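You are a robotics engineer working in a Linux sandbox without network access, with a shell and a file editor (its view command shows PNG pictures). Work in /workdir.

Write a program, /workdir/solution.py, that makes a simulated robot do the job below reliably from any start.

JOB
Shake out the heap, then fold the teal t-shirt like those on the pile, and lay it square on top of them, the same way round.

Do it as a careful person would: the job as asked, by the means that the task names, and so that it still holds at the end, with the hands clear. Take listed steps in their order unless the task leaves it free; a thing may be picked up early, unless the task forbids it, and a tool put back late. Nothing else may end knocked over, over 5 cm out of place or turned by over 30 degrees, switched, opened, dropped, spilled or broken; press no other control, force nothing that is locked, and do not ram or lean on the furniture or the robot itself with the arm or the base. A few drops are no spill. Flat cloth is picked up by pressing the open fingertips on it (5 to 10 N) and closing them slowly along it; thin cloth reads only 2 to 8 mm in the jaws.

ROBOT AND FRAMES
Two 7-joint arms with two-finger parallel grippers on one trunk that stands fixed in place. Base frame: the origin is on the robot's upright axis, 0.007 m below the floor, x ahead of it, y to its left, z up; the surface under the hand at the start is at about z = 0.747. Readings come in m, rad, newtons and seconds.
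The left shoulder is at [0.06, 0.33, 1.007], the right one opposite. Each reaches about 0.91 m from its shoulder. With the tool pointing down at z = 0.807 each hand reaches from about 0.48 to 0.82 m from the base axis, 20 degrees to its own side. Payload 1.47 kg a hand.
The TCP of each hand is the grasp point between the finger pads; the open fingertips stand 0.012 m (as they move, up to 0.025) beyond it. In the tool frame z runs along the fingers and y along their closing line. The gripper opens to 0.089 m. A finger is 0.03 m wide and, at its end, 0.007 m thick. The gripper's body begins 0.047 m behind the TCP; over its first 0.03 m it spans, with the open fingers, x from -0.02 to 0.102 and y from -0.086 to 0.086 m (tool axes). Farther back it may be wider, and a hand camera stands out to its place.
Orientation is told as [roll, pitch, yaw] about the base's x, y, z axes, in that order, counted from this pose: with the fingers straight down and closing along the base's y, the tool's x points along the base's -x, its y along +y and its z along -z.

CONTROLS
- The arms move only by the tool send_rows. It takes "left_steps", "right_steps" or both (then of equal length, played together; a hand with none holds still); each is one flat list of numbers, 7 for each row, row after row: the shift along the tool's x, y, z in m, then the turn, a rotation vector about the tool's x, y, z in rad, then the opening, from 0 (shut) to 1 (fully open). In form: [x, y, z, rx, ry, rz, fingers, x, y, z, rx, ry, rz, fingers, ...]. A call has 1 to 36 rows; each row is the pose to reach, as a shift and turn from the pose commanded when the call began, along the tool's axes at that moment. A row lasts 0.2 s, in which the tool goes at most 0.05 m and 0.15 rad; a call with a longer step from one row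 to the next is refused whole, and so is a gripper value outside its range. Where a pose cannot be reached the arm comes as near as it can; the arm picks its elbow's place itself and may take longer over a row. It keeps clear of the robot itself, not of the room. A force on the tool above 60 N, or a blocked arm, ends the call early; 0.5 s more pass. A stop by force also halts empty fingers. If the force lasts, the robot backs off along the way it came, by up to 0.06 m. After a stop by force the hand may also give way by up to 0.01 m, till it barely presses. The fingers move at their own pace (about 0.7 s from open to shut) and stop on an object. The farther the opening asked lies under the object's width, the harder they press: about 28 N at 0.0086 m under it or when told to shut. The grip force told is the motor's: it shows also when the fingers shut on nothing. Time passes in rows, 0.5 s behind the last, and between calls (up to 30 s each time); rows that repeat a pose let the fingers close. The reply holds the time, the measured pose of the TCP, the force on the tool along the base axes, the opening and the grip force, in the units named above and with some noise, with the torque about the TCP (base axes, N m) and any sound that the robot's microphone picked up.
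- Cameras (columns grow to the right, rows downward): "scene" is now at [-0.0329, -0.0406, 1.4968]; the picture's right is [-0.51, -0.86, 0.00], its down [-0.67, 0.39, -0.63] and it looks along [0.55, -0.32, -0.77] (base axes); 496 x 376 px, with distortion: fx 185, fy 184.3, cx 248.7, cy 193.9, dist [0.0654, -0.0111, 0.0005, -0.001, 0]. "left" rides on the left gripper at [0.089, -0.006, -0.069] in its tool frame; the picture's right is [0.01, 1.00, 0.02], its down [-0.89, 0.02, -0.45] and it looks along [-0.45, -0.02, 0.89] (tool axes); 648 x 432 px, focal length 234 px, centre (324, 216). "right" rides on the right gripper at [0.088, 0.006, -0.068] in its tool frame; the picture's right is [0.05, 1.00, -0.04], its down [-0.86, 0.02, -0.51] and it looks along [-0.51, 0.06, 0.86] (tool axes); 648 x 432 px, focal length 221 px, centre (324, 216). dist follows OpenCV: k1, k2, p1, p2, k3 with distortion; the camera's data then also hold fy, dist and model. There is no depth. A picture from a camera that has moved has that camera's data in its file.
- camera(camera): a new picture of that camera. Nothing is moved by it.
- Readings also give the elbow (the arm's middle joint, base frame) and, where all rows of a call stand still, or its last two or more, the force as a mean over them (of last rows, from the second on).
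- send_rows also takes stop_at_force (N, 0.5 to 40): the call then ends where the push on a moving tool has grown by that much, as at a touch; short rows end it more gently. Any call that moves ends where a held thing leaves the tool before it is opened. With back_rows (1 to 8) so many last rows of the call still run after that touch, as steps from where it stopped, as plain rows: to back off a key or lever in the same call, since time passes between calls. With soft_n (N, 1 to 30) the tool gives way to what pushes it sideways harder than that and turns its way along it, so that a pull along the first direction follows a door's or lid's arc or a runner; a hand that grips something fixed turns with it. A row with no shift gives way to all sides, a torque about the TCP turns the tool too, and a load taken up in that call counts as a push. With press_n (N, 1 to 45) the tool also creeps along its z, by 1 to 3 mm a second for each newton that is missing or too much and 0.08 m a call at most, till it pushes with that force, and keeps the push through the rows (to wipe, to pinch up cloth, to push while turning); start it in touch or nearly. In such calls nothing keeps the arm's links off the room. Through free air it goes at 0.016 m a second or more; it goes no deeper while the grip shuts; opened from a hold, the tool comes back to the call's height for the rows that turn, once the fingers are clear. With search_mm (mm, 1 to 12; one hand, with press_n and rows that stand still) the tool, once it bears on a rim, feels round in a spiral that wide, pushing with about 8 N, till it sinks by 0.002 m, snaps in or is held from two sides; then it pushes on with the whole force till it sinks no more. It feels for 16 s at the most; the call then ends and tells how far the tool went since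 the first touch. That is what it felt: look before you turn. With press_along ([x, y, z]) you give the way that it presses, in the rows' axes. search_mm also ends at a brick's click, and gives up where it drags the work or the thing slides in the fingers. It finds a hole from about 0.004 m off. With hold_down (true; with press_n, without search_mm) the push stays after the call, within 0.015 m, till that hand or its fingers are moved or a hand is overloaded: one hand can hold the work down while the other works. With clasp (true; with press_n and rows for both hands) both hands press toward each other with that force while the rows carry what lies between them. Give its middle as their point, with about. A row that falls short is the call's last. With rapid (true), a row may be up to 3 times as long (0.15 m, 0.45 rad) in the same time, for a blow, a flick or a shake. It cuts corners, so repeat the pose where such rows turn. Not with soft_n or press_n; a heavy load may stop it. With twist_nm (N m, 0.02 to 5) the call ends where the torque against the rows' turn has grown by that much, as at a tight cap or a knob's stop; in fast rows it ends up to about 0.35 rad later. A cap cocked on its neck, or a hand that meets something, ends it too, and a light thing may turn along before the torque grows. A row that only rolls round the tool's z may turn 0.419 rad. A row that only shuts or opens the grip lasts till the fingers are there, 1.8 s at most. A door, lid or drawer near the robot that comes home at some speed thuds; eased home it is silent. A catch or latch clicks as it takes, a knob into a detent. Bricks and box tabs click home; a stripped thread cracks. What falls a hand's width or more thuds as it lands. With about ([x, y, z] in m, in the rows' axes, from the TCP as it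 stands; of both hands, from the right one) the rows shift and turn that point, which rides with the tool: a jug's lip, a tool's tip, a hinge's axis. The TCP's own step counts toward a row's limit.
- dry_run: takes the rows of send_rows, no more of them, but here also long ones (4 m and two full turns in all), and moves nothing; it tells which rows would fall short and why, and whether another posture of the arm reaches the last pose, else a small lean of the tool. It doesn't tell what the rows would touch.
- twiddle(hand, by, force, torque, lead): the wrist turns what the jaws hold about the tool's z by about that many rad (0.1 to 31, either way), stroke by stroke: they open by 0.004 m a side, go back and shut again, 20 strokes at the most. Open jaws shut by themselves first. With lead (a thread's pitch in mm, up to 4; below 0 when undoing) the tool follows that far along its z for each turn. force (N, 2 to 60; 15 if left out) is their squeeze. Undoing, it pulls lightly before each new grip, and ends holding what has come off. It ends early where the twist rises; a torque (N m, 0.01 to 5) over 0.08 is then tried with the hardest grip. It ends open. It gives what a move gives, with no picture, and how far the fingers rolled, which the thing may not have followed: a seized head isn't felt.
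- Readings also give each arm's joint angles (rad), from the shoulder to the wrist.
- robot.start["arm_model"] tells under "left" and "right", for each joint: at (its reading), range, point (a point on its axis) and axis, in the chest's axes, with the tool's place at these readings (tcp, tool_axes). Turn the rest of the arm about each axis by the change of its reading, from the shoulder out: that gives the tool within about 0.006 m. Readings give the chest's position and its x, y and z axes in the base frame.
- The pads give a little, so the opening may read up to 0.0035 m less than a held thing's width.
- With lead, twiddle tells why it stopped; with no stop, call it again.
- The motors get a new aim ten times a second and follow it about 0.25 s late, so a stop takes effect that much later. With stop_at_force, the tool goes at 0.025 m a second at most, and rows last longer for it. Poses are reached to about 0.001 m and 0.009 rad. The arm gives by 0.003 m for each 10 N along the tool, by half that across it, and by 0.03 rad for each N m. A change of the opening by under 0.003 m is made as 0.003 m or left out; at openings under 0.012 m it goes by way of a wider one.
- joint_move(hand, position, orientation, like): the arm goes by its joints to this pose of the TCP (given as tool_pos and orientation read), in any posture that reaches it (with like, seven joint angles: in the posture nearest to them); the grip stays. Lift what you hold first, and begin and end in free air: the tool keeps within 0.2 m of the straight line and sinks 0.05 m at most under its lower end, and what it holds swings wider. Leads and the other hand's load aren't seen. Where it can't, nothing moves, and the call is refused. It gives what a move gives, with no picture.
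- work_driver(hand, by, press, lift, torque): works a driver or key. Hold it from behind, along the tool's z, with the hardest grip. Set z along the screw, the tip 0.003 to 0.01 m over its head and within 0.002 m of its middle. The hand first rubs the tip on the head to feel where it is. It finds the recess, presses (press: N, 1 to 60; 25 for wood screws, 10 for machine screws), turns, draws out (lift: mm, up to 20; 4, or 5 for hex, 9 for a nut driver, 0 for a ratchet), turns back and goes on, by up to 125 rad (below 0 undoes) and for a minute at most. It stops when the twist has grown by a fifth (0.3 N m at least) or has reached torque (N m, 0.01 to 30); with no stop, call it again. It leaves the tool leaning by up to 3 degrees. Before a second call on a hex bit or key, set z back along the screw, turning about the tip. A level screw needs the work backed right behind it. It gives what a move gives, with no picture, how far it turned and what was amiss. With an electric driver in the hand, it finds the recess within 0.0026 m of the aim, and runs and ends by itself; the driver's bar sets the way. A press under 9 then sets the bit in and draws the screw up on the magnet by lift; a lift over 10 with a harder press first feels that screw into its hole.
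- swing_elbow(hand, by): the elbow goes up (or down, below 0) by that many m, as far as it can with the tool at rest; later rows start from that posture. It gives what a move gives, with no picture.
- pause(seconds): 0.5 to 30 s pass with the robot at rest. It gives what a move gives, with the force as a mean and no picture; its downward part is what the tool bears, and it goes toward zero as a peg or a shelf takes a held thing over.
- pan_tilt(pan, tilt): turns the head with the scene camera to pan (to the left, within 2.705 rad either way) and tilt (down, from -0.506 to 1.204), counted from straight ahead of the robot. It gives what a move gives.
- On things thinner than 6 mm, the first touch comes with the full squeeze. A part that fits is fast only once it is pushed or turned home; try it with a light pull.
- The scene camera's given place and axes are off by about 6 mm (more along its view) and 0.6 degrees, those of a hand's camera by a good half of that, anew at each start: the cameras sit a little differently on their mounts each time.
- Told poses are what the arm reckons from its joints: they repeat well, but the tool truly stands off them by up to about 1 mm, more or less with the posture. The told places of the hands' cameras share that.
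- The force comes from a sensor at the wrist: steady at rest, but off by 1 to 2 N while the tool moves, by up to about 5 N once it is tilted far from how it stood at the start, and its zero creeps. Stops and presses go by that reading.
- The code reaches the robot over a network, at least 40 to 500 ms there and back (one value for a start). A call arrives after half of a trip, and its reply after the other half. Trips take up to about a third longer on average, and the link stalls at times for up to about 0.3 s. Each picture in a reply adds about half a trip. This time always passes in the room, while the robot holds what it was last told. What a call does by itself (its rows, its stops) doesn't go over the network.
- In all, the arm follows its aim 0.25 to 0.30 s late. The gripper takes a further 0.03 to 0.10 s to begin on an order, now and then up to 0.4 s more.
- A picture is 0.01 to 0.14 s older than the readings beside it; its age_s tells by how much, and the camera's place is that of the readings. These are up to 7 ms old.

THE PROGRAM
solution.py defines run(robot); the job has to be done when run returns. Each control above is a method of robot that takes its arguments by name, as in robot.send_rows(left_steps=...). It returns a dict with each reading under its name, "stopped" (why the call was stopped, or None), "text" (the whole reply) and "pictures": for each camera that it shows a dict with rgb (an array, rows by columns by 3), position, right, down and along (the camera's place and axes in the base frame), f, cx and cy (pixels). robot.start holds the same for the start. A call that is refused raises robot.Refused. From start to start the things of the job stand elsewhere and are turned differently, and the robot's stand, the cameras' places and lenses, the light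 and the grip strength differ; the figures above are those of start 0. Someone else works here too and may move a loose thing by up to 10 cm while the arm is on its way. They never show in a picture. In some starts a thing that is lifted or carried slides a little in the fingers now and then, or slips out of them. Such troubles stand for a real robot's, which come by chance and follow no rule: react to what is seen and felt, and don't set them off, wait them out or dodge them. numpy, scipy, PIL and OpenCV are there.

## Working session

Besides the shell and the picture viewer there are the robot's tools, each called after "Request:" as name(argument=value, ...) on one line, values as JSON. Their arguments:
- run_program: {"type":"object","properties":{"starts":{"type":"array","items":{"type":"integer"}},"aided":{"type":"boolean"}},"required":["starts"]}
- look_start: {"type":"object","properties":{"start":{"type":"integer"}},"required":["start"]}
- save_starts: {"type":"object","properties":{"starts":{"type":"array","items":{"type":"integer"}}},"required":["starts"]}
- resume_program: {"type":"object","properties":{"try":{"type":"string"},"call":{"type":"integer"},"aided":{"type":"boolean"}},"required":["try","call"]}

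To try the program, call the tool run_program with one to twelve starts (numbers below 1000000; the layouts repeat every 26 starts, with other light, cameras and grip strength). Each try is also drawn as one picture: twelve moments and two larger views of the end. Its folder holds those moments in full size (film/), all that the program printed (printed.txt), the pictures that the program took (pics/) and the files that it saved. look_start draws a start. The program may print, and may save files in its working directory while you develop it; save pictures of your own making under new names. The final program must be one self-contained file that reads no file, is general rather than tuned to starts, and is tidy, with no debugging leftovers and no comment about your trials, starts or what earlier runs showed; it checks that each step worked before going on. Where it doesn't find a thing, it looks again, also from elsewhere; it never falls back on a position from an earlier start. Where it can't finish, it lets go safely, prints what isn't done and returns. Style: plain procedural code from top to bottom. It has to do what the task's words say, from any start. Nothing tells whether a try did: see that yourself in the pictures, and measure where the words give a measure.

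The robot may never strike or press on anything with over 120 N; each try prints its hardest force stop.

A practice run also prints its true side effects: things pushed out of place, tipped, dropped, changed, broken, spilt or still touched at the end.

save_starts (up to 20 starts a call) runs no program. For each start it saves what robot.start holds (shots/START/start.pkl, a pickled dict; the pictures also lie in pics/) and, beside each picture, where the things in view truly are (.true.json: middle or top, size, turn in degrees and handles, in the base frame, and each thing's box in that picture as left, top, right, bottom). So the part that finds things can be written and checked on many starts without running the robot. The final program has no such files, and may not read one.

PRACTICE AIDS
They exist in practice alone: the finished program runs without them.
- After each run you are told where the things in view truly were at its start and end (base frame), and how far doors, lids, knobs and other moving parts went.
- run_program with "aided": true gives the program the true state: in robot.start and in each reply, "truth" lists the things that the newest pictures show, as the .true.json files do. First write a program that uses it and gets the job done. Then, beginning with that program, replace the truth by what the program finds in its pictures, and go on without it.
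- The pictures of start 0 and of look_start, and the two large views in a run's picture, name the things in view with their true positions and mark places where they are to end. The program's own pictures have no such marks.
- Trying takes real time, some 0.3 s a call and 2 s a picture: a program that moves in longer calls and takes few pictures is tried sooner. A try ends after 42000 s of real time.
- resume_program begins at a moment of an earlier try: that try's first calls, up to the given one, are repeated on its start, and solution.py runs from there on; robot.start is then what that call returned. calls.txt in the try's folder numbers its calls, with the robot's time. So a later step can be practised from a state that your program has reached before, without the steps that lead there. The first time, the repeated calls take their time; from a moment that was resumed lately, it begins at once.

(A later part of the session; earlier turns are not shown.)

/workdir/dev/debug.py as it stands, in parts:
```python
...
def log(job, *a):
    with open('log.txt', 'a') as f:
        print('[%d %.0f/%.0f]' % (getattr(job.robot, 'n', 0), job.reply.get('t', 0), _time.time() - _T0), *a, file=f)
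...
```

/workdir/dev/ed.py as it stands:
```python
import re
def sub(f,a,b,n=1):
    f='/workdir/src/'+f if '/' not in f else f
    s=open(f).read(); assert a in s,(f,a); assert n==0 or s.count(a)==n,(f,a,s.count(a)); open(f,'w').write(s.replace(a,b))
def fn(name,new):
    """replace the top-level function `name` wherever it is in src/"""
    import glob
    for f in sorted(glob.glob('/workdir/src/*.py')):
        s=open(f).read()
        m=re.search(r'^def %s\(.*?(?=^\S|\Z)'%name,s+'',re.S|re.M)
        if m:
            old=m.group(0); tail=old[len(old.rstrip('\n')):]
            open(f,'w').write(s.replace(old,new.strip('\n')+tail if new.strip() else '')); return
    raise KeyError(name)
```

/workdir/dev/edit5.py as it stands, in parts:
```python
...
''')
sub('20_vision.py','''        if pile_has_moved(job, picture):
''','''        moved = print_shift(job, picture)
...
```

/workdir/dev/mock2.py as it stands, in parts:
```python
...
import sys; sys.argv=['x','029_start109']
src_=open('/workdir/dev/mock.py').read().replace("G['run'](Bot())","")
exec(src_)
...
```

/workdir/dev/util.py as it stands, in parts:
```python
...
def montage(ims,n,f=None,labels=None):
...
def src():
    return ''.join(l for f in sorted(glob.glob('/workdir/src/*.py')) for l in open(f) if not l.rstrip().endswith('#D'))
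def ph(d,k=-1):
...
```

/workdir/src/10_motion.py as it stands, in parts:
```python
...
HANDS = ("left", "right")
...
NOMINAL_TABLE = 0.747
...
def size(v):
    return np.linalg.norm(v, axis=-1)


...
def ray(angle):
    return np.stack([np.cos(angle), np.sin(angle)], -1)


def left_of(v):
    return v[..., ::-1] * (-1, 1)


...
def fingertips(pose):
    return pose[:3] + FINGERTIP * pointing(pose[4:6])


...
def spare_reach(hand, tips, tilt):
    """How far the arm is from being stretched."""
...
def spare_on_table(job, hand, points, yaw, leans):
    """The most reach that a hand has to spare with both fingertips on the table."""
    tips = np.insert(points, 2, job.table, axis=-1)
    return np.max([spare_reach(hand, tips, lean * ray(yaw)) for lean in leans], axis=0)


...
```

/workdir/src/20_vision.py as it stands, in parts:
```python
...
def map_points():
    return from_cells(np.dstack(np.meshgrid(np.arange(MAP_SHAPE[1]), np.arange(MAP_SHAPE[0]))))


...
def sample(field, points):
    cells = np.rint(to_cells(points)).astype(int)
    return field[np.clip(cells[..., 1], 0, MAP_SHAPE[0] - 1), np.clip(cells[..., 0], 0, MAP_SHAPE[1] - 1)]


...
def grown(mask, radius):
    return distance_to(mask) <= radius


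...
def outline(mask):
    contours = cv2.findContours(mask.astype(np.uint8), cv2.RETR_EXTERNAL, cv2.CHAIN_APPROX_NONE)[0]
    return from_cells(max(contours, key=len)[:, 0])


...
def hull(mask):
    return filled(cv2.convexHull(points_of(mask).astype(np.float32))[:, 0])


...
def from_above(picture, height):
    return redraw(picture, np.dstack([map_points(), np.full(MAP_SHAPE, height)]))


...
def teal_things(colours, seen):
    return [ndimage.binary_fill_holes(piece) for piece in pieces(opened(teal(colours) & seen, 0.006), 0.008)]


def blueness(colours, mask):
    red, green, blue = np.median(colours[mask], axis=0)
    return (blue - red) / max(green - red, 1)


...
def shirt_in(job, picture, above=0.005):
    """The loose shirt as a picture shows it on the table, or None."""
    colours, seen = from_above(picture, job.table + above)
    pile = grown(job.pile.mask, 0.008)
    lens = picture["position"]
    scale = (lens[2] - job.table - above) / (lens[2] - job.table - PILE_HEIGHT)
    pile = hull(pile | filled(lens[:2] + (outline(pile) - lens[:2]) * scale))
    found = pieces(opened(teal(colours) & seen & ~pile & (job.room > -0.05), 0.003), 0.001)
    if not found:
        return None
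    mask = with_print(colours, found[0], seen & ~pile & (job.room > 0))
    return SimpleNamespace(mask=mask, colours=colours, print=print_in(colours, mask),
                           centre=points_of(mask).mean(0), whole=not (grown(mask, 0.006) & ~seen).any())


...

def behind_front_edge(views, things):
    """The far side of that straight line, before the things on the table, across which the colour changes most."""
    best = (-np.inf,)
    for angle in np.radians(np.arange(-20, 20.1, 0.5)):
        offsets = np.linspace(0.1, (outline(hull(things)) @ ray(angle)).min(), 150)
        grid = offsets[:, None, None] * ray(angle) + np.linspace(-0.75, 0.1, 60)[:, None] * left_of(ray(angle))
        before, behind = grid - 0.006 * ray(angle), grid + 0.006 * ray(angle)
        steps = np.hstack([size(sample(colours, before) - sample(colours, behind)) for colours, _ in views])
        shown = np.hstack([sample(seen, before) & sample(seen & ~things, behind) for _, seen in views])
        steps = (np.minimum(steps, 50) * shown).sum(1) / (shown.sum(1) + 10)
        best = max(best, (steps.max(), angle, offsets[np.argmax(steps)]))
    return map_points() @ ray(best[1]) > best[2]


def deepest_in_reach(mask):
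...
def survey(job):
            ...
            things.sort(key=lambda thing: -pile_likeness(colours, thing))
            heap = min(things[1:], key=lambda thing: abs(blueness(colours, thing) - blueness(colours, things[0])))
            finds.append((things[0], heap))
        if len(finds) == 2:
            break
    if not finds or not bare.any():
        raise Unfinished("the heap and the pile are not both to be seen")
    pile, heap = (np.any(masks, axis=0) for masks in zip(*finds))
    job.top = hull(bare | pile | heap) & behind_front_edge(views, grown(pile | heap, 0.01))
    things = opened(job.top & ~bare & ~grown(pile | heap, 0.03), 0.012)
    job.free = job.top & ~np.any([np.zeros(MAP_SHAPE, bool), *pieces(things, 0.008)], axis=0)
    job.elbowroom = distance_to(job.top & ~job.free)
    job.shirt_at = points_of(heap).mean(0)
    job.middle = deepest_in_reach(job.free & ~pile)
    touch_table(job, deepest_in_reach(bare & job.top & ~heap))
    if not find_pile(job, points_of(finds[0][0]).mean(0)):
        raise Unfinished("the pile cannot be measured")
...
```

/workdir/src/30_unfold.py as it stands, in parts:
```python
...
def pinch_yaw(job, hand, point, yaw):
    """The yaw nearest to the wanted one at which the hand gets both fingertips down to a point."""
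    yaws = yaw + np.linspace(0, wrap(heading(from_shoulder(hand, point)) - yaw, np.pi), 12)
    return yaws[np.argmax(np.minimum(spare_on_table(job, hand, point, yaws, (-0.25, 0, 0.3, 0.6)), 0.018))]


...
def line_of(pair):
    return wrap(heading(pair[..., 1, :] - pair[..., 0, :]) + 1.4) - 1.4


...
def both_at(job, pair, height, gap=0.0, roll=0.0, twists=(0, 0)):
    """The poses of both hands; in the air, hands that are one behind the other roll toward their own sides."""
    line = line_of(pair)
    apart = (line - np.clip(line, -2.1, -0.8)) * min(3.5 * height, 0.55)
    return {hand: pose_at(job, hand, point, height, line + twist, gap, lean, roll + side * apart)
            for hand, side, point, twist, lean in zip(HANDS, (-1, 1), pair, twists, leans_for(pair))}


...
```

View /workdir/view/a.png

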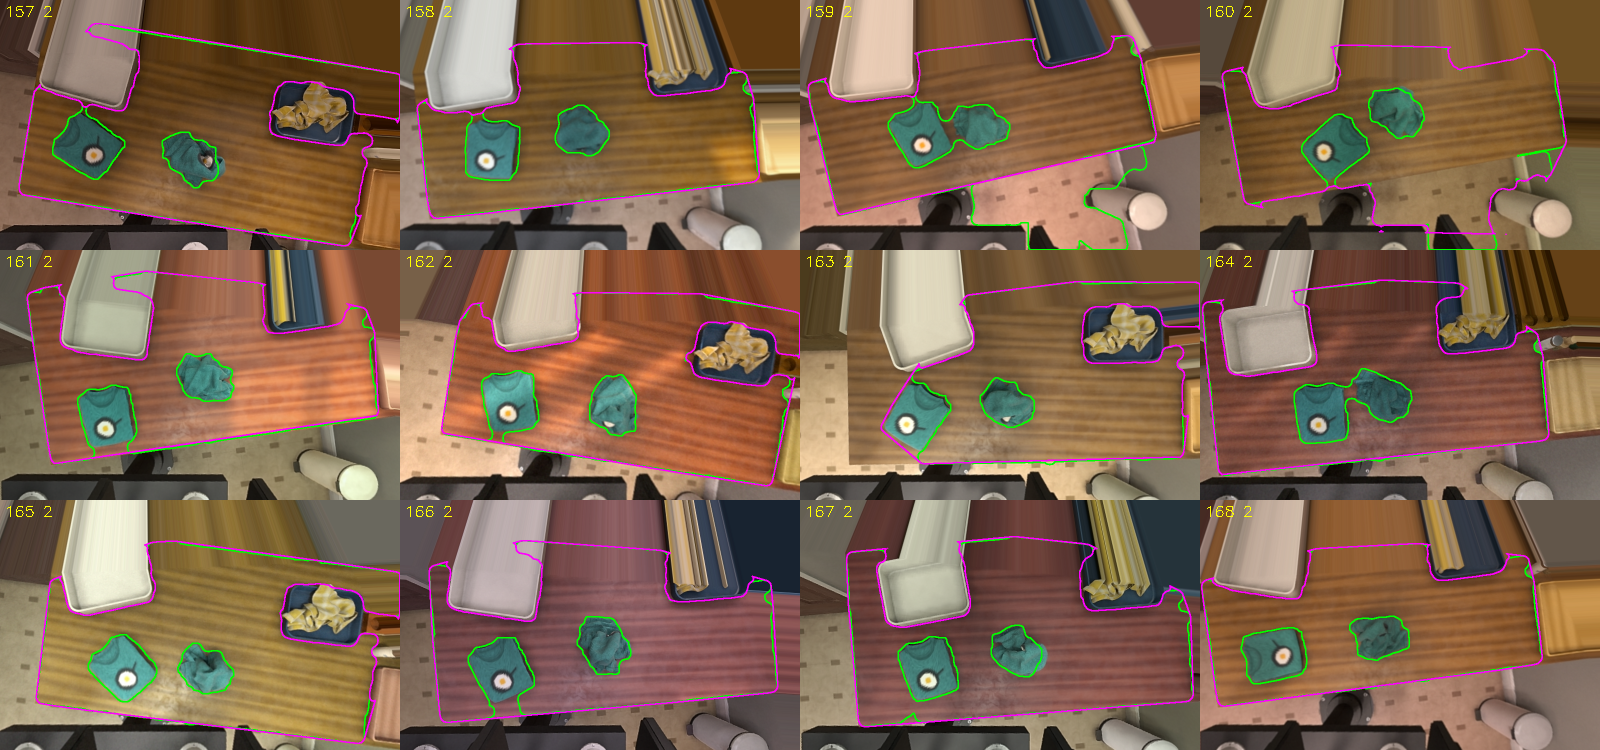

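```bash
cd /workdir && cat > dev/t_edge.py <<'E'
from util import *
exec(src())
def scores(views,things):
    out=[]
    for angle in np.radians(np.arange(-20, 20.1, 0.5)):
        offsets = np.linspace(0.1, (outline(hull(things)) @ ray(angle)).min(), 150)
        grid = offsets[:, None, None] * ray(angle) + np.linspace(-0.75, 0.1, 60)[:, None] * left_of(ray(angle))
        before, behind = grid - 0.006 * ray(angle), grid + 0.006 * ray(angle)
        steps = np.array([size(sample(colours, before) - sample(colours, behind)) for colours, _ in views])
        shown = np.array([sample(seen, before) & sample(seen & ~things, behind) for _, seen in views])
        a=(np.minimum(steps, 50) * shown).sum((0,2)) / (shown.sum((0,2)) + 10)
        b=((np.minimum(steps, 50) * shown).sum(2) / (shown.sum(2) + 5)).min(0)
        c=((np.minimum(steps, 25) * shown).sum(2) / (shown.sum(2) + 10)).min(0)
        # consistency behind the line
        diff=size(views[0][0]/np.median(views[0][0][grown(things,.05)&~things],axis=0)-views[1][0]/np.median(views[1][0][grown(things,.05)&~things],axis=0)) if not out else diff
        both=views[0][1]&views[1][1]&~things
        bad=(np.minimum(sample(diff,behind),0.6)*sample(both,behind)).sum(1)/60
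        out.append(np.column_stack([np.full(150,angle),offsets,a,b,c,np.cumsum(bad[::-1])[::-1]*(offsets[1]-offsets[0])]))
    return np.vstack(out)
from multiprocessing import Pool
def one(d):
    d=d[5:]
    try: views=[from_above(ph(d,k)[1],NOMINAL_TABLE) for k in (1,2)]
    except Exception: return None
    things=grown(np.any([t for c,s in views for t in teal_things(c,s) if blueness(c,t)<1.48],axis=0),0.01)
    return d,scores(views,things),[ph(d,k)[1]['position'] for k in (1,2)]
R=[r for r in Pool(4).map(one,sorted(sum((glob.glob('runs/%s*'%a) for a in sys.argv[1:]),[]))) if r]
pickle.dump(R,open('/tmp/edge.pkl','wb'))
for d,S,P in R:
    best=S[np.argmax(S[:,3])]
    at=lambda S,y:(S[...,1]-y*np.sin(S[...,0]))/np.cos(S[...,0])
    off=np.maximum(abs(at(S,-0.15)-at(best,-0.15)),abs(at(S,-0.6)-at(best,-0.6)))>0.03
    print(d[-3:],int(d.split('start')[1])%26,best[:2],*['%.0f/%.0f'%(S[~off,k].max(),S[off,k].max()) for k in (2,3,4)],end=' | ')
E
ls runs | cut -c1-3 | uniq -c | awk '$1>5{printf $2" "}'; python3 dev/t_edge.py 027 028 029 030 032
```

```text
004 005 006 007 025 026 028 029 030 032 t78 0 [0.061 0.239] 43/33 42/30 20/15 | t79 1 [-0.166  0.261] 43/38 42/35 19/17 | t80 2 [0.122 0.248] 35/34 33/27 19/17 | t81 3 [0.218 0.301] 46/32 45/26 21/16 | t82 4 [0.183 0.322] 35/30 35/23 20/17 | t83 5 [0.148 0.266] 43/32 42/29 20/16 | t84 6 [-0.157  0.316] 42/31 41/28 20/16 | t85 7 [0.026 0.232] 43/34 42/29 20/16 | t86 8 [0.096 0.242] 37/33 36/26 20/19 | t87 9 [-0.122  0.241] 44/37 43/37 20/18 | t88 10 [0.096 0.234] 35/31 35/25 20/15 | t89 11 [0.061 0.21 ] 38/34 37/29 19/15 | 104 0 [0.044 0.242] 37/32 35/26 20/15 | 105 1 [-0.166  0.256] 42/36 42/32 20/17 | 106 2 [0.122 0.246] 42/34 39/25 20/18 | 107 3 [0.227 0.293] 45/31 45/28 21/19 | 108 4 [0.175 0.318] 46/30 45/24 21/15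 | 109 5 [0.14  0.266] 40/31 37/29 19/16 | 110 6 [-0.157  0.312] 44/32 43/29 20/15 | 111 7 [0.017 0.239] 43/34 42/27 20/17 | 112 8 [0.105 0.24 ] 43/34 42/29 20/17 | 113 9 [-0.131  0.242] 42/37 41/34 19/17 | 114 10 [0.079 0.239] 45/35 45/32 20/19 | 115 11 [0.079 0.21 ] 41/34 41/30 19/18 | 130 0 [0.052 0.242] 44/34 42/32 20/15 | 131 1 [-0.166  0.257] 43/38 43/35 20/18 | 133 3 [0.244 0.285] 46/32 45/27 21/17 | 134 4 [0.175 0.319] 42/33 41/27 21/15 | 135 5 [0.14  0.266] 44/31 42/30 20/17 | 136 6 [-0.166  0.31 ] 43/34 43/29 20/14 | 137 7 [0.026 0.238] 39/37 38/31 19/17 | 138 8 [0.105 0.235] 43/35 41/31 20/16 | 139 9 [-0.14   0.245] 43/38 43/35 19/18 | 140 10 [0.079 0.236] 42/33 41/27 20/15 | 141 11 [0.07  0.205] 41/34 41/27 19/15 | 142 12 [0.131 0.313] 44/31 43/27 21/16 | 157 1 [-0.157  0.255] 40/36 39/32 20/18 | 158 2 [0.113 0.255] 44/31 44/27 20/16 | 159 3 [0.227 0.297] 45/30 45/26 21/17 | 160 4 [0.175 0.321] 28/31 28/24 19/14 | 161 5 [0.148 0.275] 41/31 40/26 21/17 | 162 6 [-0.148  0.309] 44/33 43/29 20/15 | 163 7 [0.017 0.244] 42/36 41/31 19/16 | 164 8 [0.105 0.236] 42/33 41/28 20/17 | 165 9 [-0.122  0.243] 42/38 42/36 19/17 | 166 10 [0.087 0.23 ] 29/32 29/24 18/16 | 167 11 [0.07  0.207] 40/34 39/29 19/18 | 168 12 [0.131 0.317] 39/32 39/24 20/17 | 
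```

```bash
cd /workdir && cat > dev/t_edge2.py <<'E'
from util import *
R=pickle.load(open('/tmp/edge.pkl','rb'))
at=lambda S,y:(S[...,1]-y*np.sin(S[...,0]))/np.cos(S[...,0])
for k in (2,3,4):
  for name,f in [('plain',lambda S:S[:,k])]+[('dis%d'%l,lambda S,l=l:S[:,k]*np.exp(-l*S[:,5])) for l in (20,40,80)]+[('x%d'%l,lambda S,l=l:S[:,k]*np.exp(l*at(S,-0.3))) for l in (2,4,6)]:
    m=[]
    for d,S,P in R:
        best=S[np.argmax(S[:,3])]
        off=np.maximum(abs(at(S,-0.15)-at(best,-0.15)),abs(at(S,-0.6)-at(best,-0.6)))>0.03
        near=at(S,-0.35)<at(best,-0.35)
        v=f(S); m.append((v[~off].max()/v[off&near].max(),v[~off].max()/v[off&~near].max()))
    print(k,name,np.sort(m,axis=0)[:4].T.round(2).tolist())
E
python3 dev/t_edge2.py
```

```text
2 plain [[0.91, 0.93, 1.04, 1.08], [1.21, 1.3, 1.38, 1.41]]
2 dis20 [[0.97, 1.06, 1.23, 1.23], [1.08, 1.09, 1.15, 1.28]]
2 dis40 [[0.83, 1.04, 1.06, 1.14], [0.73, 0.73, 0.86, 0.9]]
2 dis80 [[0.41, 0.45, 0.49, 0.57], [0.33, 0.36, 0.37, 0.37]]
2 x2 [[1.11, 1.17, 1.21, 1.21], [1.17, 1.28, 1.32, 1.35]]
2 x4 [[1.24, 1.29, 1.3, 1.31], [1.09, 1.1, 1.14, 1.16]]
2 x6 [[1.32, 1.38, 1.41, 1.41], [0.85, 0.89, 0.93, 0.96]]
3 plain [[1.17, 1.18, 1.18, 1.2], [1.22, 1.38, 1.38, 1.4]]
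3 dis20 [[1.17, 1.31, 1.33, 1.34], [1.04, 1.1, 1.16, 1.28]]
3 dis40 [[0.78, 1.14, 1.17, 1.26], [0.7, 0.73, 0.87, 0.91]]
3 dis80 [[0.4, 0.47, 0.5, 0.58], [0.34, 0.35, 0.36, 0.38]]
3 x2 [[1.25, 1.25, 1.29, 1.29], [1.18, 1.28, 1.36, 1.36]]
3 x4 [[1.33, 1.33, 1.37, 1.37], [1.05, 1.1, 1.1, 1.15]]
3 x6 [[1.42, 1.42, 1.46, 1.47], [0.8, 0.88, 0.88, 0.97]]
4 plain [[1.09, 1.09, 1.11, 1.11], [1.03, 1.05, 1.06, 1.08]]
4 dis20 [[1.21, 1.21, 1.22, 1.24], [0.8, 0.81, 0.81, 0.82]]
4 dis40 [[0.82, 0.91, 0.97, 0.97], [0.52, 0.57, 0.59, 0.62]]
4 dis80 [[0.37, 0.48, 0.49, 0.53], [0.23, 0.28, 0.32, 0.34]]
4 x2 [[1.15, 1.17, 1.19, 1.19], [0.93, 0.93, 0.93, 0.97]]
4 x4 [[1.22, 1.25, 1.27, 1.27], [0.78, 0.78, 0.78, 0.8]]
4 x6 [[1.31, 1.32, 1.33, 1.33], [0.57, 0.59, 0.64, 0.64]]
```

```bash
cd /workdir && python3 - <<'E'
import sys; sys.path.insert(0,'/workdir/dev')
from ed import *
fn('behind_front_edge','''
def behind_front_edge(views, things):
    """The far side of the table's front edge: a sharp, straight line that all views show at the same place."""
    best, limit = (-np.inf,), outline(hull(things))
    for angle in np.radians(np.arange(-20, 20.1, 0.5)):
        offsets = np.linspace(0.1, (limit @ ray(angle)).min(), 150)
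        grid = offsets[:, None, None] * ray(angle) + np.linspace(-0.75, 0.1, 60)[:, None] * left_of(ray(angle))
        before, behind = grid - 0.006 * ray(angle), grid + 0.006 * ray(angle)
        steps = np.minimum([size(sample(colours, before) - sample(colours, behind)) for colours, _ in views], 50)
        shown = np.array([sample(seen, before) & sample(seen & ~things, behind) for _, seen in views])
        scores = ((steps * shown).sum(2) / (shown.sum(2) + 5)).min(0) * np.exp(2 * grid[..., 0].mean(1))
        best = max(best, (scores.max(), angle, offsets[np.argmax(scores)]))
    return map_points() @ ray(best[1]) > best[2]
''')
sub('20_vision.py','behind_front_edge(views, grown','behind_front_edge(views[:2], grown')
sub('20_vision.py','(job.room > -0.05), 0.003), 0.001)','(job.room > -0.05), 0.003), 0.006)')
E
sed -n '/photo 12 /,/photo 15 /p' runs/032_start164/log.txt | cut -c1-230; MARK=1 python3 dev/seq.py 0.85 6 0.36 032_start164:12,13,14 032_start159:9:20 032_start168:9:20
```

```text
[59 193/2115] photo 12 right {'own_corners': [[0.525, -0.693, 0.736], [0.518, -0.535, 0.733], [0.383, -0.265, 0.734], [0.451, -0.405, 0.732]], 'neck': [0.425, -0.346, 0.747], 'lies_open': 0.34, 'top_z': 0.784}
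[59 193/2115] MOVED? [-0.001  0.002]
[59 193/2115] ROPE 0.42869223378061855 1.6536120993668473e-05
[59 193/2115] PAIR 'ends' [ 0.385 -0.278  0.515 -0.687]
[60 199/2128]  mv l [ 0.386 -0.278  0.764 -1.264  0.004 -0.002] F[-0.1, -0.1, 0.4] g39.6:0 r [ 0.515 -0.686  0.764 -1.269 -0.002 -0.001] F[-0.2, 0.1, 0.3] g39.6:0  
[61 207/2275]  mv l [ 0.385 -0.279  0.759 -1.264 -0.004 -0.011] F[-0.9, -0.3, 7.5] g7.5:4 r [ 0.517 -0.687  0.758 -1.259  0.01  -0.002] F[0.1, 0.5, 7.0] g6.0:4 {'press_n': 7} 
[62 212/2339]  mv l [ 0.492 -0.029  1.296 -1.573  0.319 -0.19 ] F[-0.2, 0.2, -0.2] g3.6:24 r [ 0.501 -0.423  1.293 -1.573  0.07  -0.079] F[-0.1, 0.0, 0.0] g5.7:3  
[63 215/2382]  mv l [ 0.493  0.021  1.297 -1.574  0.274 -0.146] F[-0.1, -0.8, 0.2] g3.6:24 r [ 0.498 -0.469  1.295 -1.573  0.129 -0.028] F[-0.3, 1.2, 0.1] g5.7:3 {'stop_at_force': 1.5} !! stopped in row 3 (left hand): the force on
[64 218/2421]  mv l [ 0.493  0.021  1.298 -1.574  0.274 -0.146] F[0.1, -1.0, -0.2] g3.6:24 r [ 0.499 -0.469  1.296 -1.573  0.131 -0.028] F[-0.1, 1.0, -0.8] g5.7:4 {'rapid': True} 
[65 218/2423] photo 13 scene {'own_corners': [[0.501, -0.479, 1.277], [0.528, -0.298, 1.148], [0.501, 0.029, 1.27], [0.495, -0.332, 0.973]], 'neck': [0.512, -0.097, 1.065], 'lies_open': 0.13, 'top_z': 1.3}
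[65 218/2424] HANG span 0.48622903086914815 open 0.6735951363785737 error 0.005221683557660565 print 0.002856 ['sleeves', 'sleeves']
[65 218/2424] LAY 1.5128319058404094 [ 0.627 -0.385] -1.707989472194243 way -1 gain -0.02 depth 0.30399999999999994 span 0.47422903086914814 [2.114 1.513 3.664 5.258]
[66 225/2546]  mv l [ 0.665 -0.153  0.767 -1.709  0.255 -0.155] F[-0.3, 0.2, 0.5] g3.6:24 r [ 0.608 -0.621  0.767 -1.711  0.001  0.006] F[-0.4, 0.6, -0.1] g5.7:3  
[67 228/2575]  mv l [ 0.695 -0.158  0.835 -1.711  0.337 -0.219] F[-0.1, 0.4, 0.3] g29.7:0 r [ 0.638 -0.624  0.836 -1.709 -0.002 -0.002] F[-0.3, -0.4, 0.3] g29.7:0  
[68 234/2580]  mv l [ 0.379  0.499  1.123  0.491  0.003 -0.001] F[-0.1, -0.3, 0.1] g88.8:0  
[69 238/2584]  mv r [ 0.407 -0.362  1.142 -0.001  0.283  0.004] F[-0.4, -0.3, 0.4] g88.8:0  
[70 238/2585] photo 14 right {'own_corners': [[0.623, -0.629, 0.75], [0.547, -0.455, 0.733], [0.69, -0.164, 0.737], [0.333, -0.449, 0.736]], 'neck': [0.47, -0.235, 0.733], 'lies_open': 0.68, 'top_z': 0.765}
[70 238/2585] MOVED? [-0.     0.001]
[70 238/2585] CREASED 0.004985940993894586 [('sleeves', 306.6), ('sleeves', 0.4)]
[70 238/2585] PAIR 'sleeves' [ 0.695 -0.174  0.348 -0.453]
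[70 238/2585] UNREACHABLE
[71 242/2587]  mv r [ 0.421 -0.501  1.149 -0.439 -0.003  0.004] F[-0.3, 0.3, 0.4] g88.8:0  
[72 244/2589]  mv r [ 0.472 -0.373  1.141  0.003  0.279 -0.006] F[-0.2, 0.0, 0.3] g88.8:0  
[73 244/2590] photo 15 right {'own_corners': [[0.623, -0.629, 0.75], [0.547, -0.455, 0.733], [0.69, -0.164, 0.737], [0.333, -0.449, 0.736]], 'neck': [0.47, -0.235, 0.733], 'lies_open': 0.68, 'top_z': 0.765}
```

View /workdir/view/a.png

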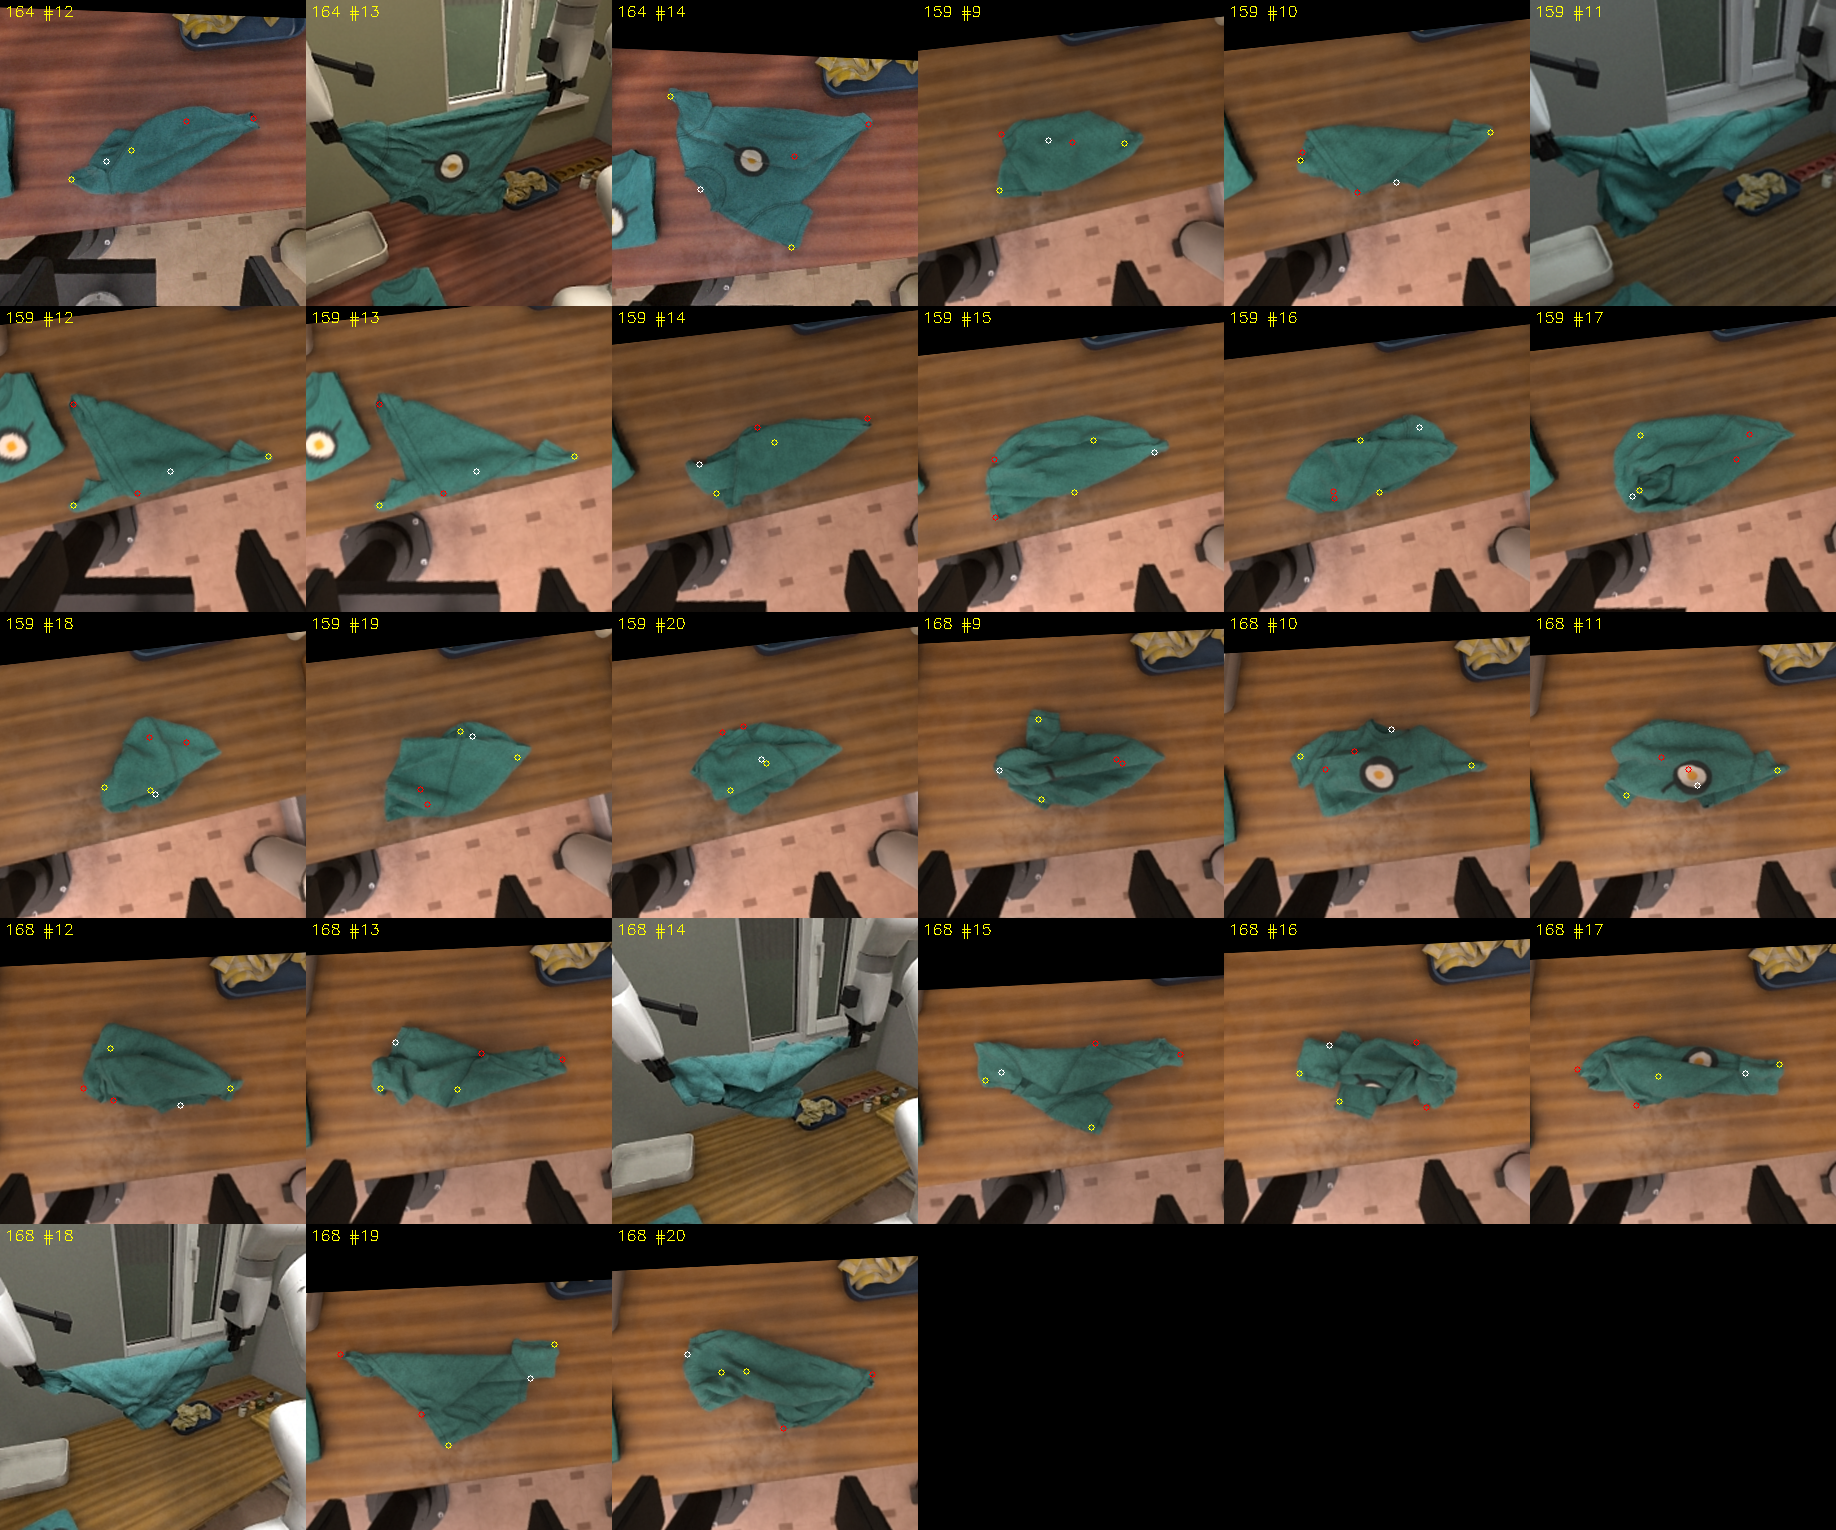

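```bash
cd /workdir && cat > dev/t_tr.py <<'E'
import sys,glob,re
for d in sorted(sum((glob.glob('/workdir/runs/%s*'%a) for a in sys.argv[1:]),[])):
    out=[];g=None
    for l in open(d+'/log.txt'):
        m=re.match(r'\[(\d+) (\d+)/\d+\] +(\S+) ?(.*)',l)
        if not m: continue
        w,r=m.group(3),m.group(4); f=[float(x) for x in re.findall(r'-?\d+\.?\d*(?:e-?\d+)?',r)]
        if w=='SINGLE': out.append('%s%s'%(r[0], '' if r[0]=='e' else '%d'%(100*f[-1])))
        elif w=='ROPE': out.append('<%d>'%(100*f[0]))
        elif w=='PAIR':
            out.append(' '+re.findall(r"'(\w+)'",r)[0].upper()+' ')
            if 'hem' in r: break
    print(d[-3:],''.join(out))
E
python3 dev/t_tr.py 028 029 030 032; cat > dev/xx.py <<'E'
from util import *
exec(src())
job,p,T=ph('032_start164',14); pair=np.array([[0.695,-0.174],[0.348,-0.453]]); line=line_of(pair)
tw=[pinch_yaw(job,h,q,line)-line for h,q in zip(HANDS,pair)]; P=both_at(job,pair,0.008,0.04,twists=tw)
print(line,tw,P,[spare_reach(h,fingertips(q),q[4:6]) for h,q in P.items()],[spare_on_table(job,'left',pair[0],line+tw[0],(l,)) for l in (-.25,0,.3,.45,.6)])
E
python3 dev/xx.py
```

```text
t78 a2e ENDS  SLEEVES  HEM a1e ENDS a2 ENDS  HEM a6
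t79 a2e ENDS  SLEEVES  HEM a0ef0ef0ef0e
t80 a1e ENDS  SLEEVES  HEM a1 ENDS  SLEEVES  HEM a0e ENDS 
t81 a2e ENDS  SLEEVES  HEM a2 ENDS a1 ENDS  HEM 
t82 a2ef2e ENDS  SLEEVES  HEM 
t83 a3 ENDS  SLEEVES  HEM  HEM  HEM  HEM  HEM  HEM  HEM  HEM  HEM  HEM a0
t84 a1a2 ENDS  HEM  SLEEVES a1e ENDS  HEM  HEM a9 ENDS a2
t85 a2a3 ENDS a2f5 ENDS  SLEEVES  HEM a1 ENDS a1ea1
t86 a1e ENDS  HEM a1ef0ef2ef2e ENDS 
t87 a2 ENDS  SLEEVES  HEM a2 ENDS a1 ENDS  HEM 
t88 a2e ENDS  SLEEVES  HEM 
t89 a3e ENDS  HEM a1 ENDS  SLEEVES  HEM  HEM a0e ENDS 
104 t2t3<22>e<41>t0<34>e<45> ENDS  SLEEVES  HEM 
105 t2<23>f3<44> ENDS  HEM 
106 t1<25>e<33>t0<35>e<46> ENDS  SLEEVES  HEM 
107 t3t3<23>e<38>t0
108 t1<28>e<40>f7<38>e<48> ENDS t1t6<45> ENDS  SLEEVES  HEM 
109 t3<27>e<46> ENDS  SLEEVES  HEM 
110 t1<36>e<45> ENDS t0<40>e<39>t1<36>e<45>t3<38>f4<41>e<44> ENDS 
111 t1<26>e<41>t0t8<42> ENDS t1t5<44> ENDS  SLEEVES  HEM 
112 t2<33>e<41>t1<38>e<41>t3<30>e<37>t1t5<38>e<41>t1<35>e
113 t3<45> ENDS  HEM 
114 t2<30>e SLEEVES  SLEEVES  HEM 
115 t3<23>e<43> ENDS t10<35>e<47> ENDS  SLEEVES  HEM 
130 t2<39>e<44> ENDS  SLEEVES  HEM 
131 t2<40>e<41>f0<27>e<31>f0<30>e<42> ENDS  SLEEVES  HEM 
133 t3<31>e<38>f0<36>e<40>f0<42> ENDS  SLEEVES t0<38>e<44> ENDS  SLEEVES 
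134 t1<37>e<46> ENDS  SLEEVES  HEM 
135 t3<46> ENDS  SLEEVES  HEM 
136 t1<40>e<41>f0<37>e<43> ENDS  SLEEVES  HEM 
137 t1<43> ENDS  HEM 
138 t1<39>e<43> ENDS  SLEEVES  HEM 
139 t3<46> ENDS  HEM 
140 t2<42>e<42> ENDS  SLEEVES  HEM 
141 t3<41>e<43> ENDS  HEM 
142 
157 t2<40>e SLEEVES e<46> ENDS  SLEEVES  HEM 
158 t1<34>e<46> ENDS t1<42> ENDS  SLEEVES  HEM 
159 t3<33>e<43> ENDS t4<41>e<40>f0<38>e<40>f0<26>e<34>f1<32>e
160 t2<3>et2t2t1t2t1t2t1t2t1
161 t3<44> ENDS t1<46> ENDS  HEM 
162 t1<40>e<41>f5<31>e<43> ENDS  SLEEVES  HEM 
163 t1<42>e<41>f1<40>e<40>f1<43> ENDS  HEM 
164 t2<37>e<39>f1<37>e<42> ENDS  SLEEVES  SLEEVES  SLEEVES  SLEEVES  SLEEVES  SLEEVES 
165 t3<44> ENDS  SLEEVES  HEM 
166 t3<41>e<41>f0<38>e<45> ENDS  SLEEVES  HEM 
167 t3<42>e<43> ENDS  HEM 
168 t3<36>f4<42>e<39>f2<33>e<42> ENDS t5<34>e<44> ENDS t6<41>e
-2.4643964374504925 [np.float64(-1.3480843552344988), np.float64(0.0)] {'left': array([ 0.697, -0.175,  0.767, -3.812,  0.244, -0.207,  0.04 ]), 'right': array([ 0.348, -0.453,  0.764, -2.464, -0.006,  0.008,  0.04 ])} [np.float64(-0.014803412694226692), np.float64(0.40932649148167866)] [np.float64(-0.021497160451344977), np.float64(-0.08571436547587574), np.float64(-0.16950504712991543), np.float64(-0.21158317202333177), np.float64(-0.2526012897100931)]
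```

```bash
cd /workdir && python3 dev/seq.py 1.3 6 0.25 032_start157:25,27,30,31 032_start158:29,33 032_start167:27,28,29,30,31,32,35,36 032_start165:24,28 032_start166:31,35; sed -n '/photo 31 /,/photo 36 /p' runs/032_start167/log.txt | grep -v photo | cut -c1-200
```

```text
[138 398/3650] MOVED? [-0. -0.]
[138 398/3651] AIM 4.421650896611398 2.579576299971919 [ 0.453 -0.398] -3.0244952354399 0.41738149479286873 0.1889780174378009 [0.001 0.003 0.082 0.055 0.059] [0.356 0.303 0.262]
[138 398/3651] NEAT? [0.413 0.481 0.415 0.464] 0.41738149479286873 0.1889780174378009
[139 406/3672]  mv l [ 0.257 -0.35   0.777 -1.43  -0.186 -0.79 ] F[0.2, -0.9, 2.5] g44.8:0 r [ 0.27  -0.493  0.773 -1.432  0.056  0.119] F[-0.4, 0.3, 0.0] g44.3:0  
[140 408/3732]  mv l [ 0.28  -0.354  0.771 -1.433 -0.175 -0.786] F[-0.2, 0.1, 4.4] g0.0:22 r [ 0.292 -0.49   0.768 -1.432  0.054  0.121] F[-1.9, 0.2, 5.7] g3.2:28 {'press_n': 7} 
[141 412/3801]  mv l [ 0.245 -0.358  0.84  -1.431 -0.174 -0.785] F[-0.2, -0.7, 0.5] g30.0:0 r [ 0.257 -0.493  0.837 -1.432  0.054  0.122] F[-0.3, 0.8, -1.0] g30.0:0  
[142 417/3806]  mv l [ 0.383  0.499  1.12   0.486 -0.002 -0.001] F[0.1, -0.5, 0.5] g88.8:0  
[143 421/3809]  mv r [ 0.395 -0.396  1.096  0.004  0.318  0.003] F[-0.2, 0.9, -0.4] g88.8:0  
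[144 421/3810] MOVED? [-0. -0.]
[145 428/3826]  mv l [ 0.264 -0.352  0.779 -1.402 -0.15  -0.834] F[-0.1, -0.7, 0.6] g52.4:0 r [ 0.276 -0.493  0.773 -1.407  0.056  0.121] F[0.0, 0.4, -0.1] g51.6:0  
[146 430/3876]  mv l [ 0.285 -0.358  0.771 -1.406 -0.158 -0.837] F[-0.6, 0.6, 5.4] g0.3:0 r [ 0.303 -0.49   0.769 -1.406  0.047  0.119] F[-2.5, 0.5, 7.5] g5.9:17 {'press_n': 7} 
[147 433/3915]  mv l [ 0.352 -0.349  0.833 -1.403  0.055 -0.299] F[-0.1, -0.3, 0.4] g0.3:0 r [ 0.373 -0.48   0.833 -1.407 -0.018  0.118] F[-0.4, 0.6, -0.2] g4.9:28  
[148 433/3918] UP? left 0.020833333333333332 1.0
[149 433/3922] UP? right 0.0 1.0
[150 436/3988]  mv l [ 0.412 -0.34   0.922 -1.446  0.036 -0.319] F[0.6, -0.8, 0.2] g0.3:0 r [ 0.429 -0.472  0.919 -1.447 -0.01   0.112] F[-0.2, 0.3, -0.8] g4.9:27  
[151 436/3991] HALVE -1 0.03 0.041110024676945245 [ 0.252 -0.359  0.275 -0.495] [ 0.563 -0.319  0.573 -0.456]
[152 440/4065]  mv l [ 0.548 -0.32   0.78  -1.498  0.197 -0.457] F[0.3, -0.4, 0.7] g0.3:0 r [ 0.562 -0.457  0.78  -1.493 -0.007  0.112] F[-0.1, 0.0, 4.2] g4.9:28  
[153 442/4128]  mv l [ 0.617 -0.311  0.85  -1.496  0.336 -0.615] F[-0.1, -0.1, 0.3] g29.7:0 r [ 0.631 -0.447  0.848 -1.493 -0.009  0.112] F[-0.5, 0.8, -0.4] g30.0:0  
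[154 448/4139]  mv l [ 0.381  0.501  1.118  0.486 -0.001 -0.003] F[0.4, -0.3, 0.3] g88.8:0  
[155 450/4141]  mv l [ 0.381  0.5    1.12   0.488 -0.003  0.001] F[0.4, -0.6, 0.2] g88.8:0 {'joint': 1} 
[156 454/4144]  mv r [ 0.413 -0.396  1.098 -0.001  0.326 -0.002] F[0.4, 0.3, -0.1] g88.8:0  
[157 455/4145]  mv r [ 0.413 -0.396  1.097 -0.002  0.325 -0.001] F[0.1, 0.5, -0.5] g88.8:0 {'joint': 1} 
```

View /workdir/view/a.png

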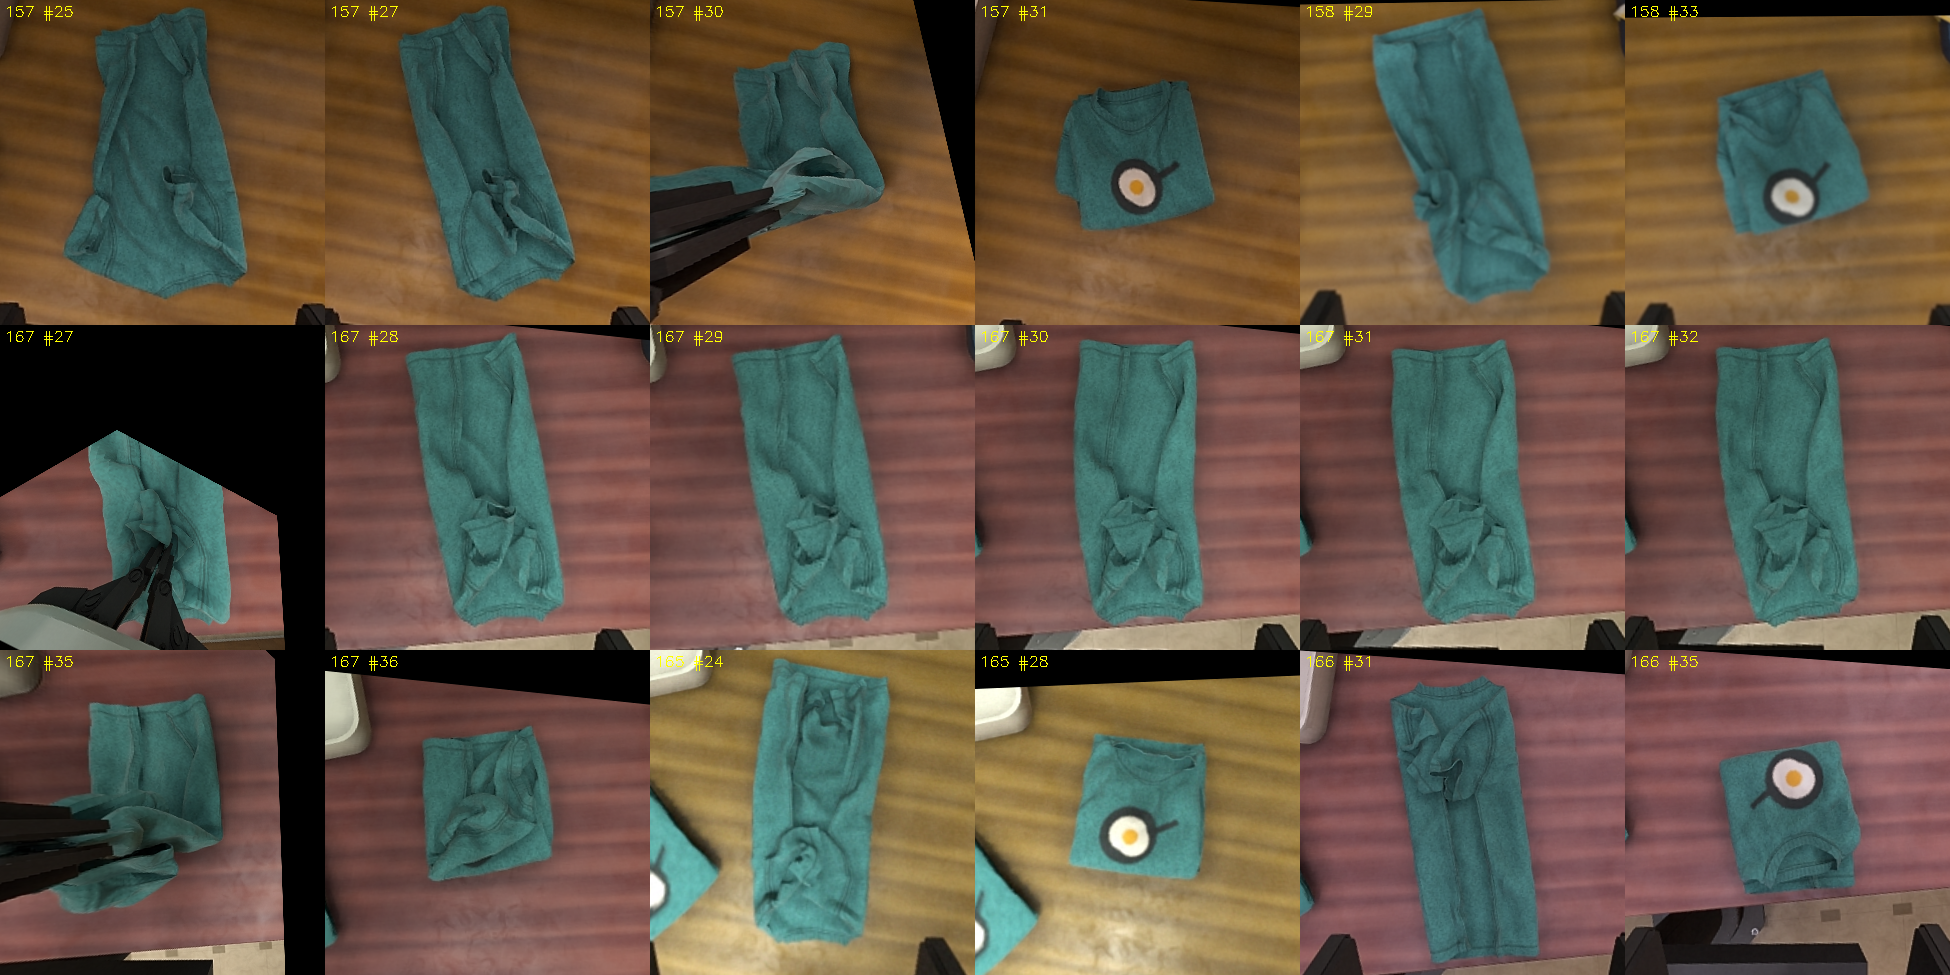

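```bash
cd /workdir && cat > dev/t_lean.py <<'E'
import sys,glob,re,numpy as np
R=[]
for d in sorted(sum((glob.glob('/workdir/runs/%s*'%a) for a in sys.argv[1:]),[])):
    n=0
    for l in open(d+'/log.txt'):
        if 'NEAT?' in l: n+=1
        if n and "press_n': 7" in l and ' mv l' in l:
            v=[float(x) for x in re.search(r'mv l \[(.*?)\]',l).group(1).split()]; g=re.findall(r' g([\d.]+):',l)
            R.append((round(v[4]*np.cos(v[3])+v[5]*np.sin(v[3]),2),d[-3:],n,g))
for n in (1,2): print(' '.join('%.2f:%s(%s)'%(r[0],'/'.join(r[3]),r[1]) for r in sorted(R) if r[2]==n))
E
python3 dev/t_lean.py 029 030 032; python3 - <<'E'
import sys; sys.path.insert(0,'dev')
from util import *
ims=[];L=[]
for s in (157,158,161,162,163,165,166):
    job,p,T=ph(f'032_start{s}'); c=np.array(T['corners'])
    print(s,'top %.3f'%(T['top_z']-job.table), np.linalg.norm((c-np.roll(c,1,0))[:,:2],axis=1), c[:,2]-job.table)
    im=cv2.imread(f'runs/032_start{s}/film.png')[600:,:,::-1]
    if s in (161,162,163,166): ims.append(im[:,:640]);L.append(s)
montage(ims,4,'view/a.png',L)
E
```

```text
0.25:4.4/2.1(134) 0.32:2.5/2.5(106) 0.32:3.5/8.1(109) 0.32:3.2/3.2(165) 0.33:2.0/2.8(158) 0.45:4.0/4.7(134) 0.48:2.3/4.3(108) 0.58:2.0/6.8(131) 0.60:6.8/4.2(104) 0.60:2.9/6.8(105) 0.60:6.9/6.3(114) 0.60:3.6/4.4(138) 0.63:3.3/3.6(135) 0.64:4.3/3.5(136) 0.68:4.1/2.8(140) 0.69:2.7/3.2(162) 0.73:2.4/6.1(139) 0.75:0.0/3.2(167) 0.76:5.9/7.3(115) 0.76:2.0/3.6(163) 0.80:2.2/7.2(113) 0.80:6.0/4.8(130) 0.80:1.5/3.3(141) 0.80:0.3/5.9(167) 0.84:2.5/5.9(111) 0.84:2.1/3.2(161) 0.88:2.0/2.4(166) 0.89:1.9/8.1(157) 0.91:3.6/5.2(137)
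0.23:4.7/5.3(111) 0.25:6.9/4.4(161) 0.26:2.8/6.4(137) 0.29:7.3/8.1(167) 0.30:3.9/5.3(130) 0.31:2.0/3.6(135) 0.32:6.3/4.0(114) 0.32:5.5/6.8(115) 0.32:6.5/6.7(136) 0.32:3.6/4.3(140) 0.32:7.6/7.3(162) 0.33:6.4/8.8(139) 0.36:5.9/5.3(106) 0.36:4.3/2.9(113) 0.39:3.4/4.9(104) 0.40:4.8/7.3(105) 0.40:3.5/3.1(108) 0.42:5.9/6.8(165) 0.44:7.2/7.2(109) 0.44:6.4/6.4(166) 0.45:5.9/5.9(131) 0.51:6.3/7.9(163) 0.53:4.4/6.8(138) 0.59:4.8/7.0(157) 0.71:3.6/6.8(158)
157 top 0.084 [0.175 0.207 0.21  0.165] [0.055 0.061 0.039 0.053]
158 top 0.078 [0.202 0.201 0.167 0.212] [0.047 0.034 0.04  0.041]
161 top 0.075 [0.209 0.174 0.203 0.169] [0.052 0.054 0.042 0.048]
162 top 0.074 [0.202 0.195 0.196 0.182] [0.051 0.048 0.049 0.042]
163 top 0.080 [0.19  0.203 0.158 0.196] [0.052 0.047 0.043 0.057]
165 top 0.084 [0.196 0.192 0.195 0.161] [0.068 0.05  0.055 0.042]
166 top 0.076 [0.218 0.174 0.204 0.158] [0.058 0.046 0.04  0.058]
```

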